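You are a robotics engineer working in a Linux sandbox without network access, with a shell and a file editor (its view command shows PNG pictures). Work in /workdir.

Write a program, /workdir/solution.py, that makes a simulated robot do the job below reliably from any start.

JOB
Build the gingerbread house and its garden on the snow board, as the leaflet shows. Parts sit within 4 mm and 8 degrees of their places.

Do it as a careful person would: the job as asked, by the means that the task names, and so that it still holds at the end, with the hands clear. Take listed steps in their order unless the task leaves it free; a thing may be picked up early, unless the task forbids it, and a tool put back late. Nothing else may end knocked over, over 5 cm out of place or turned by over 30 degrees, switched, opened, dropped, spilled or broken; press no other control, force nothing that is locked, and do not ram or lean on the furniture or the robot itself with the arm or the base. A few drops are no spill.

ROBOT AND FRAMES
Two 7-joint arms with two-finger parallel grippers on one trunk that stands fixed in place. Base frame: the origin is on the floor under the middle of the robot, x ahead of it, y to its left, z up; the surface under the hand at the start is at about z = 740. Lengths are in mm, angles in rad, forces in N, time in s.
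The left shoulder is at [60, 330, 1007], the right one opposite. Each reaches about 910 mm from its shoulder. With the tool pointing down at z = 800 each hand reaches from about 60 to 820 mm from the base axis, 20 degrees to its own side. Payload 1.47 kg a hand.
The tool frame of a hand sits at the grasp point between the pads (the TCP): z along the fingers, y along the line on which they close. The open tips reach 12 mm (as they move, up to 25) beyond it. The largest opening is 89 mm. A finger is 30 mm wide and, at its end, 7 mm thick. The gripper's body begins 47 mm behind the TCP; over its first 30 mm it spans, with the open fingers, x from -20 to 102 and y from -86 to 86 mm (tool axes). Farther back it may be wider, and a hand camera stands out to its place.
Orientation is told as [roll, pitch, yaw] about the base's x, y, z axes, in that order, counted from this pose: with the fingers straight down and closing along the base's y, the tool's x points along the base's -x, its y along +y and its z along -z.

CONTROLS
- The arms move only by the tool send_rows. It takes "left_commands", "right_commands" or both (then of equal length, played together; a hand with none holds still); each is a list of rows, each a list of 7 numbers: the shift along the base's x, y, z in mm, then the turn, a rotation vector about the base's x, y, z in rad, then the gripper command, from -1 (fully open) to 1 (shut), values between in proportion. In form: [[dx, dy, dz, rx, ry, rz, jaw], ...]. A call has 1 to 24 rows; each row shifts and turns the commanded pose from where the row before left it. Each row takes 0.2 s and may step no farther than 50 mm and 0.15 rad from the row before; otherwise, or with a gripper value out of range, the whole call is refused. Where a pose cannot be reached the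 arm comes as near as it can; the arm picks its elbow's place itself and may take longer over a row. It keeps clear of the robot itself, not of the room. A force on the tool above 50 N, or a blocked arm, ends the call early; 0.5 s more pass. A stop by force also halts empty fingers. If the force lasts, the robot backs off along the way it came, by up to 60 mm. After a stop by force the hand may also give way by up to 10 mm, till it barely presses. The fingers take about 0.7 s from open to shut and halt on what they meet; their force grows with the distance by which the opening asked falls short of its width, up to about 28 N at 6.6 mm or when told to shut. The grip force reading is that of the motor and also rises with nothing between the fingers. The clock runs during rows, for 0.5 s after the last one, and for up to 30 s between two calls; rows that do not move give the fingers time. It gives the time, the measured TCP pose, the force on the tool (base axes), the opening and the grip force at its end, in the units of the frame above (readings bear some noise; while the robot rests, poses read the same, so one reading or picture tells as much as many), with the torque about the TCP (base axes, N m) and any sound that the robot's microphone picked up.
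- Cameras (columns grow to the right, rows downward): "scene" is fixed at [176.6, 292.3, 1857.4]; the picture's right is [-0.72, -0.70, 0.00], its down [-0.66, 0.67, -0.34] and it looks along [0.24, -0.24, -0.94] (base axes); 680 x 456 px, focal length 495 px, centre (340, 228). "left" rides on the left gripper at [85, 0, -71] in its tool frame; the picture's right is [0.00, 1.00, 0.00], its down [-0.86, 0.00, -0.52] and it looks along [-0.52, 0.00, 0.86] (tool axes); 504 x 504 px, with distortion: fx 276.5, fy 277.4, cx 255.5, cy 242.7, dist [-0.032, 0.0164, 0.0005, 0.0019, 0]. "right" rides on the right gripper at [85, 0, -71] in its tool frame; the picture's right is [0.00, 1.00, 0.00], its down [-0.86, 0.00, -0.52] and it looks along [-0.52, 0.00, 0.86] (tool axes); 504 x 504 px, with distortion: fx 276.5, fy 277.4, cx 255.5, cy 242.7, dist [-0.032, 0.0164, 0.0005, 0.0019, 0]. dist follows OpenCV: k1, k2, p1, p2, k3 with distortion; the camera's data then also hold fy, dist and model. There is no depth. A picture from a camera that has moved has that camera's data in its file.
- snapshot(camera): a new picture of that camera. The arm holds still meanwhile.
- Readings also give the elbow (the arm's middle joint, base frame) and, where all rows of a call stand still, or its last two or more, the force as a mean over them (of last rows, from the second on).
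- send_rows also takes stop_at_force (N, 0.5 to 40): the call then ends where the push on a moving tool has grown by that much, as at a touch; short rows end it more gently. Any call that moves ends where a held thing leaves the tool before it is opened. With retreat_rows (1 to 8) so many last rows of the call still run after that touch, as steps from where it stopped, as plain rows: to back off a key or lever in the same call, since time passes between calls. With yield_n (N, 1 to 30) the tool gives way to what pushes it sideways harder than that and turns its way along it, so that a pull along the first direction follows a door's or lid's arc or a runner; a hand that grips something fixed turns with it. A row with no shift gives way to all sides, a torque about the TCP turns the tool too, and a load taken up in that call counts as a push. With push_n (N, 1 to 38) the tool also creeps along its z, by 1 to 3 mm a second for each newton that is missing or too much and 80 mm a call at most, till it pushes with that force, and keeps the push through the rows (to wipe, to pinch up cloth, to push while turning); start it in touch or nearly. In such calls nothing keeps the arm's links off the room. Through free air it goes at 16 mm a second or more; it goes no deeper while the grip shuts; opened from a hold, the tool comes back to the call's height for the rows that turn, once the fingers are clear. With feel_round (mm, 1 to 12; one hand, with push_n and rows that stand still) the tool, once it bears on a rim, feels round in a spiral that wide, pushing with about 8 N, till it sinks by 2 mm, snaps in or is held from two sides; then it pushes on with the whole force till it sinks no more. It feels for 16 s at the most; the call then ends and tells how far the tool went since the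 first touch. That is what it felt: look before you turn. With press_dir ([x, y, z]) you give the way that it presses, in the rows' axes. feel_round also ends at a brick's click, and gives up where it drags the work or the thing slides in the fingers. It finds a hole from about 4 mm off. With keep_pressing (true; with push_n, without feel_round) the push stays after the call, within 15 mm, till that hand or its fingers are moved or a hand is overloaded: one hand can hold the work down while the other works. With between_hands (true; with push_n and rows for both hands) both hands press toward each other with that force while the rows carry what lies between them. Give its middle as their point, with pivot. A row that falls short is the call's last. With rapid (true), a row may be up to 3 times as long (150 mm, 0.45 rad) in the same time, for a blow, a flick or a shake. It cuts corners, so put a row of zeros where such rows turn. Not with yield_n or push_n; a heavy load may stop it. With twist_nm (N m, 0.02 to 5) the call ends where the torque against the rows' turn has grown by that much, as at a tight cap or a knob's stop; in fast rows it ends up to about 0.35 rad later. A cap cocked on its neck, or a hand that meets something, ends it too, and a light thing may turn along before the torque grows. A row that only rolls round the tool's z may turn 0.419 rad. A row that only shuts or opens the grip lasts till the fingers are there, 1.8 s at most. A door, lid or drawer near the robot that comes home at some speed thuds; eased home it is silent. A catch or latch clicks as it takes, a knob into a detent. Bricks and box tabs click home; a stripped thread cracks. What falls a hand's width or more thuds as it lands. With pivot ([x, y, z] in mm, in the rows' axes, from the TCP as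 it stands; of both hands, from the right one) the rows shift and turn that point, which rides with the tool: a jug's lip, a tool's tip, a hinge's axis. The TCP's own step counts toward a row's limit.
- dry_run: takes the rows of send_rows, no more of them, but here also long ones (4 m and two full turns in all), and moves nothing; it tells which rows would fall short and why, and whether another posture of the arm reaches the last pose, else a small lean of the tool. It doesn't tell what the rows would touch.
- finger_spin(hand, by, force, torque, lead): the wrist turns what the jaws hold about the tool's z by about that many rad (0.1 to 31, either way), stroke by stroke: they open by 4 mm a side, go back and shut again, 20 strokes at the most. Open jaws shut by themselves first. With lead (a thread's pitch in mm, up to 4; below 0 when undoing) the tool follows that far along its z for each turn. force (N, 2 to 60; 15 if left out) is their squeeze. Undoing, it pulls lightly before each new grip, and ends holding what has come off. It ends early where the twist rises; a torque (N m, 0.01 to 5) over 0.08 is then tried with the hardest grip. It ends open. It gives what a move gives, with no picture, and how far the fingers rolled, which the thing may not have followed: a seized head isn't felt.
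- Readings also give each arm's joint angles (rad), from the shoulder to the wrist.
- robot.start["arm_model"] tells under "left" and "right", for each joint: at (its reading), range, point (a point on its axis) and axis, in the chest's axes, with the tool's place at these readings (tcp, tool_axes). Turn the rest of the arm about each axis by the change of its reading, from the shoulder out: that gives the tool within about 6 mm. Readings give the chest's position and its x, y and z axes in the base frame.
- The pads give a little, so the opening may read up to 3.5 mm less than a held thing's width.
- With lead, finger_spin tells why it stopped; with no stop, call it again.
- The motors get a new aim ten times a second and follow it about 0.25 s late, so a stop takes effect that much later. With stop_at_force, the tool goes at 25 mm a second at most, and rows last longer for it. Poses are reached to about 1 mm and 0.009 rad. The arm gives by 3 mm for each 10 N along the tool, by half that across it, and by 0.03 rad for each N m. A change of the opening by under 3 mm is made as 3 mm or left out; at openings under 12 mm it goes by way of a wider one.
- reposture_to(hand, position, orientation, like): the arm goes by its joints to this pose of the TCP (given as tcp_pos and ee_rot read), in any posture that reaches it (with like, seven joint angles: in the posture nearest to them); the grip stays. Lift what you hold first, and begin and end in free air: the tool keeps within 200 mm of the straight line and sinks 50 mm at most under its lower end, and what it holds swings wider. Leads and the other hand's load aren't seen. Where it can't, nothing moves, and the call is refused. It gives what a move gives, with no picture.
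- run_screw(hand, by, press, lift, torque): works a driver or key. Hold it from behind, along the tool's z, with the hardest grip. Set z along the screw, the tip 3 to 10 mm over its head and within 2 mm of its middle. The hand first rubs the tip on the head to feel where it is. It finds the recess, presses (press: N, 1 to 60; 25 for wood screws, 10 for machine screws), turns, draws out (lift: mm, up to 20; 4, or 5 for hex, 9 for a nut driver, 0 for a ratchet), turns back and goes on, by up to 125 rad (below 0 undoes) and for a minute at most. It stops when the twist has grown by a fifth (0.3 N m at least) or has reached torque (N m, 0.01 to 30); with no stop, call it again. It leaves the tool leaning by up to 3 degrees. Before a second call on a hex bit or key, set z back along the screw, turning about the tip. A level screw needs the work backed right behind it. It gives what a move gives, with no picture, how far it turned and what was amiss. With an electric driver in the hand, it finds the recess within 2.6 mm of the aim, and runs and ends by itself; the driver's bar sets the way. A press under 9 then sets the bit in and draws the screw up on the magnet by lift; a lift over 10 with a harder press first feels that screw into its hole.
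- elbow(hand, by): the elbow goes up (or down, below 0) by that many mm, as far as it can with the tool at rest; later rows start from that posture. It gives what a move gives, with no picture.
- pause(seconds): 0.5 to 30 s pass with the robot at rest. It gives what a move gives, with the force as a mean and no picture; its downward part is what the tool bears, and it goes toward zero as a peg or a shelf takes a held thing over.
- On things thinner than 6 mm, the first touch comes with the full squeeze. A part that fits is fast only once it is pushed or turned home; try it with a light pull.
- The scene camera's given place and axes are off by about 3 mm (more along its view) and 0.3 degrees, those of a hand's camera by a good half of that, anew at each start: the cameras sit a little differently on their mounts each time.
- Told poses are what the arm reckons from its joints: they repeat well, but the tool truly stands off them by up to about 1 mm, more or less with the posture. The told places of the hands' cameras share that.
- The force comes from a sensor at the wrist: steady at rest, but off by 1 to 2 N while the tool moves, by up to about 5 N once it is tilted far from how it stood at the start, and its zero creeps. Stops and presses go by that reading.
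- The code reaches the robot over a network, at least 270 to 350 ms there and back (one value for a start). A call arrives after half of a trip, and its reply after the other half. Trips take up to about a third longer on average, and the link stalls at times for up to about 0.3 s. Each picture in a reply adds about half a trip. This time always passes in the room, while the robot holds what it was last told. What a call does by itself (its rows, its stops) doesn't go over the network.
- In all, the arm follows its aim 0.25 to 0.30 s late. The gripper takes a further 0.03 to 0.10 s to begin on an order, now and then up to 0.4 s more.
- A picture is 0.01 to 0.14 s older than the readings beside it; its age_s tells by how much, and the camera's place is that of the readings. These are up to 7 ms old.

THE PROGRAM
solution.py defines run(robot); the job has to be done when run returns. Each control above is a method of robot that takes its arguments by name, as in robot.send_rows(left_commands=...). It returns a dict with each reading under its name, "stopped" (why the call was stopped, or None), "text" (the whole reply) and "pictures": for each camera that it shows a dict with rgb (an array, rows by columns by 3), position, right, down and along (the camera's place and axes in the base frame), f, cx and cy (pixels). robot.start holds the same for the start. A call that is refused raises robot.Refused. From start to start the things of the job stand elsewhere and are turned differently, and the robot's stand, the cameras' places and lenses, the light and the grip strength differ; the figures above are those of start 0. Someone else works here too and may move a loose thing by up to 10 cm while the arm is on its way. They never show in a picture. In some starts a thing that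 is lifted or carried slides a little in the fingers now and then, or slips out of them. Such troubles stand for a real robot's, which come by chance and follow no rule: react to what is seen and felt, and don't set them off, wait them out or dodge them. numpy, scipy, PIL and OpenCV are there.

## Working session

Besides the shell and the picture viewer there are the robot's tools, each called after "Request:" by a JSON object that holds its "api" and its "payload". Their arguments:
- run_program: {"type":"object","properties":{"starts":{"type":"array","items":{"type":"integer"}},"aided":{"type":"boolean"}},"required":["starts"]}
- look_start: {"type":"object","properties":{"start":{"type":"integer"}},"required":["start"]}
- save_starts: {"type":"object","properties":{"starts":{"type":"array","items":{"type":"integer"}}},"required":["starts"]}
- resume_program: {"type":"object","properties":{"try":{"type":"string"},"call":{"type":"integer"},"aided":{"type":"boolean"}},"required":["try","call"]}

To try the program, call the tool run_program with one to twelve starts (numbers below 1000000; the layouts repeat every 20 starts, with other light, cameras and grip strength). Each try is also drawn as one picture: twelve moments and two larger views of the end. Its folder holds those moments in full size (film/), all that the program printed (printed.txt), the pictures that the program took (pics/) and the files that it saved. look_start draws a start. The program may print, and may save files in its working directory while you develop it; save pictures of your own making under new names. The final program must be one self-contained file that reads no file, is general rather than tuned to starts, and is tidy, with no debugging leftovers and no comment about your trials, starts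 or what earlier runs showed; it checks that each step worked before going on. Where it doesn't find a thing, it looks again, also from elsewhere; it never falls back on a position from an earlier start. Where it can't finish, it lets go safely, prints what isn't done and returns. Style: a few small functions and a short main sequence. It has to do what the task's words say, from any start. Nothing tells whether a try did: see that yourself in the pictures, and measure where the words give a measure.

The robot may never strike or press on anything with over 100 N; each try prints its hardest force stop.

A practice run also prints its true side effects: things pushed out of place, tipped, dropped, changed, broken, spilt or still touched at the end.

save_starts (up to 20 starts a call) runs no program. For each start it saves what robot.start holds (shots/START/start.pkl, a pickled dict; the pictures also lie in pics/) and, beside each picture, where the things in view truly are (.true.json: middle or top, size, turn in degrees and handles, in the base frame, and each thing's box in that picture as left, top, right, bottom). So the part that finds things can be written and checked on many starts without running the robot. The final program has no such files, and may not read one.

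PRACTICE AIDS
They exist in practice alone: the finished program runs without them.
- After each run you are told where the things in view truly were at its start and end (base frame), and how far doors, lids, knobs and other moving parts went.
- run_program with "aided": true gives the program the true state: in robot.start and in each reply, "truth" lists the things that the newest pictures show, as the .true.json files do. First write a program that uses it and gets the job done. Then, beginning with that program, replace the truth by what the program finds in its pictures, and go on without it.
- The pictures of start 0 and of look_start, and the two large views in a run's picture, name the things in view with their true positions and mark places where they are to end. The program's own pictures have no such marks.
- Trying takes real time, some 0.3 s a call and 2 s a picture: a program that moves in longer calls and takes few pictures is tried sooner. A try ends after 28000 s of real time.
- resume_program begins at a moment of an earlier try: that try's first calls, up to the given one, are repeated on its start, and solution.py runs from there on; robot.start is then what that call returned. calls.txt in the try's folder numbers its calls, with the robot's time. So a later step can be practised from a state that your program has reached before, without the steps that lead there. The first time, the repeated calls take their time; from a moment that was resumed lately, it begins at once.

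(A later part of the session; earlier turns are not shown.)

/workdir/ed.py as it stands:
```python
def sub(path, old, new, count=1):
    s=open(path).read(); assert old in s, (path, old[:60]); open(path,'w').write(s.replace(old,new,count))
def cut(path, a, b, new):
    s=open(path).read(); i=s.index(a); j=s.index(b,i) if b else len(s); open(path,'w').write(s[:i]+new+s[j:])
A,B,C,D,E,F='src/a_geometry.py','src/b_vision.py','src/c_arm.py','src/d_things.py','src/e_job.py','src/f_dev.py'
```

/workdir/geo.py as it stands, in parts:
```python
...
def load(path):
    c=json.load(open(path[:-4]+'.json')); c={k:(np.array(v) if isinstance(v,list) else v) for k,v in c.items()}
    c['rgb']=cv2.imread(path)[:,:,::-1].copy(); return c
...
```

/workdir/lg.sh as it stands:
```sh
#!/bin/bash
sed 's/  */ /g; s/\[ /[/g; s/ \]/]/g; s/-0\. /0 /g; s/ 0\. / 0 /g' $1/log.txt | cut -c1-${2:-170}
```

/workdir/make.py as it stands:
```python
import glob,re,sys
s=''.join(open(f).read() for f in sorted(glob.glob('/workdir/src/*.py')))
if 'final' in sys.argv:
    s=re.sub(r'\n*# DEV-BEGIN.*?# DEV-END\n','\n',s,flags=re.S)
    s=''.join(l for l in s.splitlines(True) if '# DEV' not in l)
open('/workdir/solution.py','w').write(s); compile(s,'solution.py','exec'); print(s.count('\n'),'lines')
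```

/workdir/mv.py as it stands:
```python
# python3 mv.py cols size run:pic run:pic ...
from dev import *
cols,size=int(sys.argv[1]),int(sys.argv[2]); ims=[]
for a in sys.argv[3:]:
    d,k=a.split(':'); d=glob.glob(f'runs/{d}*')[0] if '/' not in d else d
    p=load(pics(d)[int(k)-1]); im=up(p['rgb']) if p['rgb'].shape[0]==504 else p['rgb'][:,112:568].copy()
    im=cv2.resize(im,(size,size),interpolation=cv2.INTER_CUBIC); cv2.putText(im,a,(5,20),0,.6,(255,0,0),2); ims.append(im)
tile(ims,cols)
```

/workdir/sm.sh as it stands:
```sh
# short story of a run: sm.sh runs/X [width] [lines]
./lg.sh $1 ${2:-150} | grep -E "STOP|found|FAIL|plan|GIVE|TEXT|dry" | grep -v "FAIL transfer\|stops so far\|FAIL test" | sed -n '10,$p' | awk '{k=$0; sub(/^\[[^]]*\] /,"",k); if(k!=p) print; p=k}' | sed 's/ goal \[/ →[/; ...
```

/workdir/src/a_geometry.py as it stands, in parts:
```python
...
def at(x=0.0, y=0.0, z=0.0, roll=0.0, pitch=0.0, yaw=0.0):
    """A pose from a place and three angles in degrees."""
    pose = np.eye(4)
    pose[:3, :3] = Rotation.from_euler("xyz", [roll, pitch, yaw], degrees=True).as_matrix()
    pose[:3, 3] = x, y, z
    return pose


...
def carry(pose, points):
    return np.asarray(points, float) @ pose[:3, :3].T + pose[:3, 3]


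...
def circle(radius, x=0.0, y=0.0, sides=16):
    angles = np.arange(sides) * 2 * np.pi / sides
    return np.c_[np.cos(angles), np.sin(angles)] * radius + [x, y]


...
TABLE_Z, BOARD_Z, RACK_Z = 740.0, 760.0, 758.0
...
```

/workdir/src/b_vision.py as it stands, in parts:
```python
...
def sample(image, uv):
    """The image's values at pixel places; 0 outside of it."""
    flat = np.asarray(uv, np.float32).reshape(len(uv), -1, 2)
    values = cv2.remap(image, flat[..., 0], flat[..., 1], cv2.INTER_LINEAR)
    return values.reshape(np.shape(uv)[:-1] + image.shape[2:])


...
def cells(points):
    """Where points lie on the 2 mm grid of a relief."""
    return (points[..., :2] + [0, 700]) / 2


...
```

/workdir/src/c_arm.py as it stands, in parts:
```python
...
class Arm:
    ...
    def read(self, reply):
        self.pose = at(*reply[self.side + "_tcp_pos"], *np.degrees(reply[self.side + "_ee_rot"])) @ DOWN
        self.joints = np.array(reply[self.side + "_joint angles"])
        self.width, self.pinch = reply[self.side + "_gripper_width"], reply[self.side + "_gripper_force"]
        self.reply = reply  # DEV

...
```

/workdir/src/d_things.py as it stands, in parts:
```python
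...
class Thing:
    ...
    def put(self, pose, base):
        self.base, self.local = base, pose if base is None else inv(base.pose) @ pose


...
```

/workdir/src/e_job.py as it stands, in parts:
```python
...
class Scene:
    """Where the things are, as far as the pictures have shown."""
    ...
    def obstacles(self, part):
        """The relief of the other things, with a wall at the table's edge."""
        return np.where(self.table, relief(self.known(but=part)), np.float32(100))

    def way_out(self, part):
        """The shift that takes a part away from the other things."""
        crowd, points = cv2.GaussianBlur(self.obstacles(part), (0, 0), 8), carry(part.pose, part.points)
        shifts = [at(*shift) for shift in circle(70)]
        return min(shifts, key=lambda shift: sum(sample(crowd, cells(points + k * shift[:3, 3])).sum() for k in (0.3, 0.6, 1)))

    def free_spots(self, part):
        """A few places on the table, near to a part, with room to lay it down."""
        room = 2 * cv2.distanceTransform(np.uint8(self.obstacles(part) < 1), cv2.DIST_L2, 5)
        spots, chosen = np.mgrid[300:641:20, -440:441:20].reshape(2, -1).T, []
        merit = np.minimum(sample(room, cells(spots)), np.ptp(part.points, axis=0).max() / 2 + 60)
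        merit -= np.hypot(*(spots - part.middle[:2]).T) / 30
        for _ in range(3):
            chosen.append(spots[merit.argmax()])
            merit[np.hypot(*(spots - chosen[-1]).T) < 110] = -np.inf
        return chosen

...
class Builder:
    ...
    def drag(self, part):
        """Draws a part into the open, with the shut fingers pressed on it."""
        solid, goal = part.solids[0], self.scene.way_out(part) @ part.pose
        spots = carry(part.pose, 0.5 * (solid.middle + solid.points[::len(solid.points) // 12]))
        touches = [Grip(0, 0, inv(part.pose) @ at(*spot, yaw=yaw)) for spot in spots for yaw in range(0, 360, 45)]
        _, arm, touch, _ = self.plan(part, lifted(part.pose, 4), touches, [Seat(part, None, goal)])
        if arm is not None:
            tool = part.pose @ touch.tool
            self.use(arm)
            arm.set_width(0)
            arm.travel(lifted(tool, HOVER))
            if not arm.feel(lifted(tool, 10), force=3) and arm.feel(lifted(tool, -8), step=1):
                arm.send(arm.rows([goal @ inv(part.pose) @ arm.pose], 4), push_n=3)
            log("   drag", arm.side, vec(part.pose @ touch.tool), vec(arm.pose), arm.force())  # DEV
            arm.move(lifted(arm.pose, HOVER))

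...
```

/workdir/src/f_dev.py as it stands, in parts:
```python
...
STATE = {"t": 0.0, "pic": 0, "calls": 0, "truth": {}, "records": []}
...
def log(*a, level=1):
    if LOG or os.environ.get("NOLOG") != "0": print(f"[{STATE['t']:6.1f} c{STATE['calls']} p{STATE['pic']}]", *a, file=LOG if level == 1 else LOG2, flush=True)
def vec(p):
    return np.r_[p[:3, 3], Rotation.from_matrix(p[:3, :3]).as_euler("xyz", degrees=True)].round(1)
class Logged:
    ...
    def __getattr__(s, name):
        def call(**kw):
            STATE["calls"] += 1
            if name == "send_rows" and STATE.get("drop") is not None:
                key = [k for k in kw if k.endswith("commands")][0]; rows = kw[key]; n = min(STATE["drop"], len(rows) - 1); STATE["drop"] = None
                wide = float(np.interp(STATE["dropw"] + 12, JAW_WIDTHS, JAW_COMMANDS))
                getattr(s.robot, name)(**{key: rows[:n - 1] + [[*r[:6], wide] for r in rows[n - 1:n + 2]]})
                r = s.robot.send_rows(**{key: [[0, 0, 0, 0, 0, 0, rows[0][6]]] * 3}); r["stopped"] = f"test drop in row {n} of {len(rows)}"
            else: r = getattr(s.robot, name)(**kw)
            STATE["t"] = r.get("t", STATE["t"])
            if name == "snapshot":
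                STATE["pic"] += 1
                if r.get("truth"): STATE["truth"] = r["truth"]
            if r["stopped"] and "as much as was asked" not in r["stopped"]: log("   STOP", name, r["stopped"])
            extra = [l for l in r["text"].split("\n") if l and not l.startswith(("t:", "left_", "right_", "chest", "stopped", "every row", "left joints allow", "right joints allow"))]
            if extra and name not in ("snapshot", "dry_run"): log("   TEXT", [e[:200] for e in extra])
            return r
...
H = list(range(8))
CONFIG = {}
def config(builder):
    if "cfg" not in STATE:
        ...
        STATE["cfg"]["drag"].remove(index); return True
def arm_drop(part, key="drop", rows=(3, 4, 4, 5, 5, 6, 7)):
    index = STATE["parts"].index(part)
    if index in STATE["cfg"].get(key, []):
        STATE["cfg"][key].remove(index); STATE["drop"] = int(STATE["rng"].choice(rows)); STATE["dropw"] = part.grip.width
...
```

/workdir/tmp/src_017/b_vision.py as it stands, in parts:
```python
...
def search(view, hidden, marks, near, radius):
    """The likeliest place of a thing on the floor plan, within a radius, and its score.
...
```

```bash
cd /workdir; ./lg.sh runs/026_start192 200 | grep " drag" | head -8; export NOLOG=0; python3 mv.py 3 420 026_start192:8 026_start192:9 026_start192:10
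```

```text
[235.1 c84 p10] drag left [475.7 169. 787.1 180. 0 90.] [524.1 217.5 785.3 180. -0.1 90.1] [-0.2 -0.1 0.3]
[325.3 c111 p13] drag left [477.3 171.5 787.3 180. 0 -45.] [526.9 220.3 783.5 180. 0.2 -45.1] [0.2 -0.4 0.1]
[407.9 c137 p16] drag left [478.5 172. 787.6 180. 0 -45.] [527.6 221. 784. 179.9 0.2 -45.] [-0.1 -0.3 0.4]
[502.2 c165 p19] drag left [478.9 171.4 788.3 180. 0 -45.] [528.1 218.9 782.5 -179.9 0.2 -45.1] [-0.1 -0.1 0.3]
[592.3 c192 p22] drag left [480.2 172.6 788.2 180. 0 -45.] [528.6 221.2 782.6 179.9 0 -45.2] [-0.2 -0.3 0.4]
[686.5 c220 p25] drag left [481.7 171.6 787.5 180. 0 -45.] [530.6 219.5 782.6 179.7 0.2 -44.9] [0.2 -0.1 0.]
[773.0 c246 p28] drag left [483. 172.7 786.9 180. 0 -45.] [547.8 199.1 782.4 180. 0 -44.9] [-0.1 -0.1 0.4]
[874.0 c275 p31] drag left [483.7 172.4 787.4 180. 0 -45.] [547.8 198.9 785.3 179.9 0 -45.] [0.4 -0.4 0.5]
```

View /workdir/tmp/a.png

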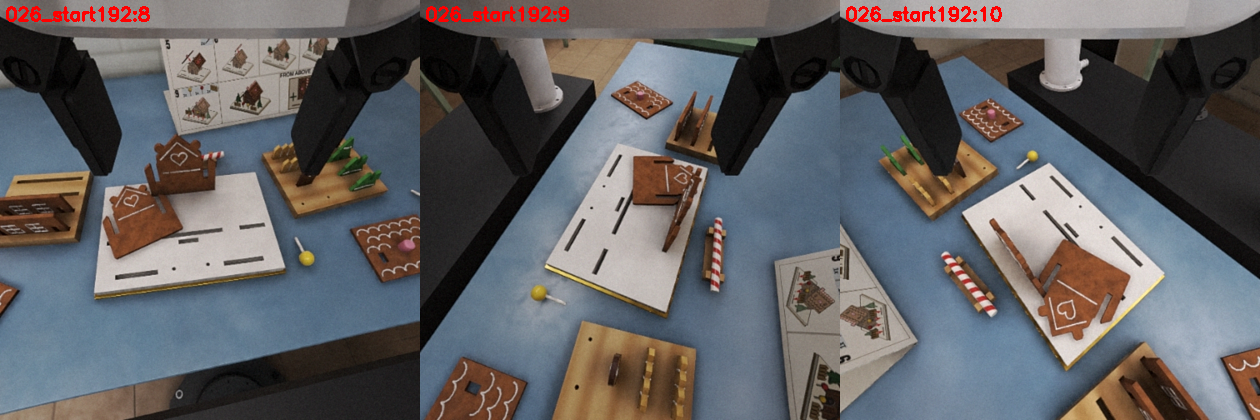

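```bash
cd /workdir; cat > t42.py <<'EOF'
import glob,re,sys,numpy as np
num=lambda s:np.array(re.findall(r'-?\d+\.?\d*',s),float)
for d in sorted(sum((glob.glob(f'runs/{r}*') for r in sys.argv[1:]),[])):
    L=open(d+'/log.txt').read().split('\n'); n=0
    for i,l in enumerate(L):
        if '   drag ' in l:
            n+=1
            if n>4: break
            a,b,f=[num(x) for x in re.findall(r'\[([^\]]*)\]',l)[1:4]]
            pre=[m for m in L[:i] if ' found ' in m][-1]; post=[m for m in L[i:] if ' found ' in m][:1]
            if not post: continue
            p,q=[num(re.findall(r'\[([^\]]*)\]',m)[1]) for m in (pre,post[0])]
            print(d[5:],re.search(r'found (.*?) (None|snow|wall|garden)',pre)[1].ljust(12),'z',p[2],'rp',p[3:5].round(),'hand',(b-a)[:3].round(),'F',f[2],'part',(q-p)[[0,1,2,5]].round())
EOF
python3 t42.py 021 022 023 024 025 026
```

```text
023_start157 red lollipop z 750.5 rp [ 0. 78.] hand [-70.  -0.  -3.] F -0.8 part [-25.  15.  -0.  17.]
024_start163 candy stick  z 874.8 rp [ 0. -4.] hand [ 27.  66. -17.] F 0.5 part [-85. -22. -25.  28.]
024_start163 candy stick  z 849.4 rp [-0. 39.] hand [-69.  -1. -30.] F 1.1 part [ 72.  22.  24. -31.]
024_start163 candy stick  z 873.4 rp [ 0. -2.] hand [ 26.  65. -10.] F 0.2 part [ 61.   1. -16. 334.]
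024_start163 candy stick  z 857.0 rp [ -0. -43.] hand [ 65.  27. -11.] F 0.3 part [ -44.    2.   17. -336.]
024_start164 side         z 779.7 rp [85. 58.] hand [ 63. -26.  12.] F 2.4 part [-5. -0. 34. 10.]
024_start164 side         z 757.7 rp [ 0. -0.] hand [ 64. -26.  30.] F 0.2 part [-51.  37.  55. 270.]
024_start164 side         z 750.7 rp [-12. -52.] hand [  0. -69.  32.] F -0.1 part [ -23.   94.   37. -123.]
024_start164 side         z 788.0 rp [-25.  73.] hand [-0. 71. 31.] F 0.6 part [ 25. -42. -29.  23.]
024_start165 door         z 812.9 rp [90. -0.] hand [ -0.   1. -15.] F 0.2 part [-23.  40.  12. 257.]
024_start165 door         z 826.1 rp [ 40. -64.] hand [ -0.   1. -16.] F 0.3 part [ -72.   -2.  -16. -179.]
024_start165 door         z 812.8 rp [ 76. -37.] hand [ -0.  -1. -15.] F 0.4 part [-81. -49. -37. -68.]
024_start165 door         z 821.2 rp [ 90. -31.] hand [  0.   1. -15.] F 0.0 part [ -80.  -54.    4. -151.]
024_start166 roof panel   z 802.1 rp [64. -0.] hand [-48. -48.   8.] F 0.4 part [ 0.  0. -0.  0.]
024_start166 roof panel   z 802.0 rp [64. -0.] hand [-49. -49.  -9.] F 0.3 part [ -2. -21. -10.   1.]
024_start168 upper tree   z 785.0 rp [178. -72.] hand [-1. 70.  1.] F 0.1 part [  4.  31. -23. 100.]
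024_start168 yellow lollipop z 749.9 rp [-180.   69.] hand [ 65. -26.  -6.] F 0.2 part [-1.  0.  0. -0.]
024_start168 yellow lollipop z 749.7 rp [-180.   69.] hand [ 65. -28.  -4.] F 0.2 part [  10.   23.   -0. -185.]
024_start169 side         z 760.4 rp [90.  0.] hand [26. 66.  4.] F 1.9 part [ 9. 22.  0. -2.]
024_start170 fence        z 792.7 rp [150.  -1.] hand [ -0.   1. -16.] F 0.9 part [  92.  -22.  -32. -270.]
024_start170 fence        z 792.4 rp [-148.   -0.] hand [ -0.   1. -16.] F 0.4 part [-20.  82. -32.  91.]
024_start170 fence        z 761.1 rp [-21. -61.] hand [  0.  -0. -16.] F 0.8 part [  6.  48.  -1. -17.]
026_start192 gable        z 761.4 rp [90. -0.] hand [48. 48. -2.] F 0.3 part [ 1.  4. -0. -1.]
026_start192 gable        z 761.2 rp [90.  0.] hand [50. 49. -4.] F 0.1 part [ 1.  1.  0. -1.]
026_start192 gable        z 761.5 rp [90.  0.] hand [49. 49. -4.] F 0.4 part [-0.  1.  1. -1.]
026_start192 gable        z 762.2 rp [90. -0.] hand [49. 48. -6.] F 0.3 part [ 1.  2.  0. -1.]
```

```bash
cd /workdir; ./sm.sh runs/026_start196 150 200 | grep -B1 -A2 "FAIL\|STOP" | cut -c1-150 | head -32; echo; ./sm.sh runs/026_start189 150 200 | tail -7
```

```text
[387.5 c175 p22] plan roof panel: right cost 0.72 grip 2 →[33.6 23. 88.9 45. 0 90.]
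[415.5 c191 p23] STOP stopped in row 10 (right hand): the held thing left the tool; the commanded pose is now the measured one
[415.5 c191 p23] TEXT ['heard: thud']
[415.5 c191 p23] FAIL stopped in row 10 (right hand): the held thing left the tool; the commanded pose is now the measured one true: [-83. -29.5 -256.
[441.6 c207 p26] found roof panel None [362.5 -221.5 741. 0 -0.1 81.] 0.91 true: [-0.4 -0.6 -1.] yaw -0 tilt 0/0
[441.6 c207 p26] plan roof panel: right cost 1.06 grip 0 →[33.6 23. 88.9 45. 0 90.]
--
[1186.1 c562 p68] plan yellow lollipop: left cost 4.40 grip 0 →[27. -80. 32. 0 0. 75.]
[1201.8 c569 p68] FAIL reposture_to was refused for the left arm: it found no way there; nothing moved true: [-0.2 0.7 -0.5] yaw 88 tilt 78/78
[1233.1 c586 p71] found yellow lollipop None [240.4 -301.9 752.1 0 78.1 163.1] 0.60 true: [0.6 1.3 -0.6] yaw 88 tilt 78/78
[1233.1 c586 p71] plan yellow lollipop: left cost 4.96 grip 1 →[27. -80. 32. 0 0. 75.]
[1250.1 c592 p71] FAIL reposture_to was refused for the left arm: it found no way there; nothing moved true: [0.6 1.3 -0.6] yaw 88 tilt 78/78
[1278.6 c608 p74] found yellow lollipop None [240.4 -302.2 751.4 0 78. 163.6] 0.73 true: [-0.1 1.2 -0.4] yaw 87 tilt 78/78
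[1278.6 c608 p74] plan yellow lollipop: left cost 5.14 grip 0 →[27. -80. 32. 0 0. 75.]
[1304.1 c615 p74] TEXT ['left hand out of reach, approached as far as the arm can: row 2 (row 2: the arm would meet the other arm; short by 17.0 mm an
[1304.1 c615 p74] FAIL the left arm does not get there true: [-0.1 1.2 -0.4] yaw 87 tilt 78/78
[1336.5 c633 p77] found yellow lollipop None [240.2 -302.2 751.8 0 78. 162.8] 0.61 true: [0.2 0.9 -0.7] yaw 88 tilt 78/78
[1336.5 c633 p77] plan yellow lollipop: right cost 2.57 grip 4 →[320. -420. 751. 0 78. -135.]

[994.5 c456 p56] plan fence: right cost 2.00 grip 1 →[85. -82. -12. 0 0. 180.]
[1071.0 c489 p60] plan red lollipop: right cost 1.60 grip 11 →[480. -440. 751. 0 78. -90.]
[1146.7 c512 p61] plan red lollipop: right cost 2.66 grip 0 →[-27. -80. 32. 0 0. 135.]
[1228.5 c547 p65] FAIL no grip reaches both its place and its goal true: [3.5 -0.7 -0.] yaw -81 tilt 78/92
[1294.6 c566 p68] found yellow lollipop None [757.5 -92.4 751. 0 77.9 47.] 0.83 true: [-0.6 -0.2 -0.7] yaw 87 tilt 78/78
[1294.6 c566 p68] plan yellow lollipop: right cost 2.09 grip 4 →[460. -380. 751. 0 78. 180.]
[1366.5 c585 p69] plan yellow lollipop: right cost 2.70 grip 0 →[27. -80. 32. 0 0. 60.]
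```

```bash
cd /workdir; cat > tmp/e4.py <<'EOF'
import sys; sys.path.insert(0,'/workdir')
from ed import *
cut(E,'    def way_out(self, part):','    def free_spots(','''    def room(self, part, height):
        """For each cell of a relief, how far it is from what stands higher than this over the table."""
        return 2 * cv2.distanceTransform(np.uint8(self.obstacles(part) < height), cv2.DIST_L2, 5)

    def way_out(self, part):
        """The shift that takes a part away from the things that stand in its way."""
        points, shifts = carry(part.pose, part.points), circle(70)
        room = self.room(part, points[:, 2].min() - TABLE_Z + 4)
        ways = points[:, :2] + (shifts[:, None] * np.linspace(0.1, 1, 14)[:, None])[:, :, None]
        crowding = sample(np.exp(-room / 20) + 5 * (room < 3), cells(ways)).sum((1, 2))
        return at(*shifts[crowding.argmin()])

''')
sub(E,'''        room = 2 * cv2.distanceTransform(np.uint8(self.obstacles(part) < 1), cv2.DIST_L2, 5)
''','')
sub(E,'merit = np.minimum(sample(room, cells(spots)),','merit = np.minimum(sample(self.room(part, 1), cells(spots)),')
sub(E,'@ arm.pose], 4), push_n=3)','@ arm.pose], 4), push_n=STATE["cfg"].get("push", 5))')
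cut(F,'''            if name == "send_rows" and STATE.get("drop")''','''                wide =''','''            key = ([k for k in kw if k.endswith("commands")] or [None])[0]; hit = False
            if name == "send_rows" and STATE.get("drop") is not None:
                rows = kw[key]; STATE["drop"] -= len(rows); hit = STATE["drop"] <= 0 or "stop_at_force" in kw
            if hit:
                n = max(1, min(STATE["drop"] + len(rows), len(rows) - 1)) if "stop_at_force" not in kw else 1; STATE["drop"] = None
''')
sub(F,'rows=(3, 4, 4, 5, 5, 6, 7)','rows=range(10, 32)')
sub(F,'CONFIG = {}\n','''CONFIG = {0: dict(only=H[:4], drop=[0, 1, 2, 3], drag=[0, 1, 2], push=4), 1: dict(only=H[:4], drop=[0, 1, 2, 3], drag=[0, 1, 2], push=8),
          2: dict(only=H[:4], drop=[1, 1, 2, 3], drag=[1, 3], push=6), 3: dict(only=H[:4], drop=[1, 2, 3, 3]), 4: dict(only=H[:5], drop=[1, 2, 3, 4]), 12: dict(only=H[:4], drop=[1, 1, 2, 3]),
          5: dict(only=H, drop=[4, 5, 6, 7]), 6: dict(only=H, drop=[4, 4, 6, 7, 7]),
          7: dict(drop=[8, 10, 12, 14]), 8: dict(drop=[9, 11, 13, 15]), 9: dict(drop=[8, 11, 13, 14]), 10: dict(drop=[9, 10, 12, 15])}
''')
EOF
python3 tmp/e4.py && python3 make.py; cat > t43.py <<'EOF'
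from dev import *
import pickle
F=pickle.load(open('runs/026_start192/finds.pkl','rb'))[10]
sc=Scene()
for t,(n,p,b,f,sw) in zip(sc.things,F['things']):
    t.found,t.sway=f,sw
    t.put(p,None if b is None else sc.things[b])
g=sc.parts[1]; g.put(at(396,124.5,761.4,90.2,0,108),None); g.found=True; sc.table=True
print(vec(sc.way_out(g)), sc.free_spots(g))
EOF
NOLOG=0 python3 t43.py; sed -n '/def call/,/STATE\["t"\]/p' src/f_dev.py
```

```text
1608 lines
[-64.7  26.8   0.    0.    0.    0. ] [array([ 620, -440]), array([640, 160]), array([300, 280])]
        def call(**kw):
            STATE["calls"] += 1
            key = ([k for k in kw if k.endswith("commands")] or [None])[0]; hit = False
            if name == "send_rows" and STATE.get("drop") is not None:
                rows = kw[key]; STATE["drop"] -= len(rows); hit = STATE["drop"] <= 0 or "stop_at_force" in kw
            if hit:
                n = max(1, min(STATE["drop"] + len(rows), len(rows) - 1)) if "stop_at_force" not in kw else 1; STATE["drop"] = None
                wide = float(np.interp(STATE["dropw"] + 12, JAW_WIDTHS, JAW_COMMANDS))
                getattr(s.robot, name)(**{key: rows[:n - 1] + [[*r[:6], wide] for r in rows[n - 1:n + 2]]})
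                r = s.robot.send_rows(**{key: [[0, 0, 0, 0, 0, 0, rows[0][6]]] * 3}); r["stopped"] = f"test drop in row {n} of {len(rows)}"
            else: r = getattr(s.robot, name)(**kw)
            STATE["t"] = r.get("t", STATE["t"])
```

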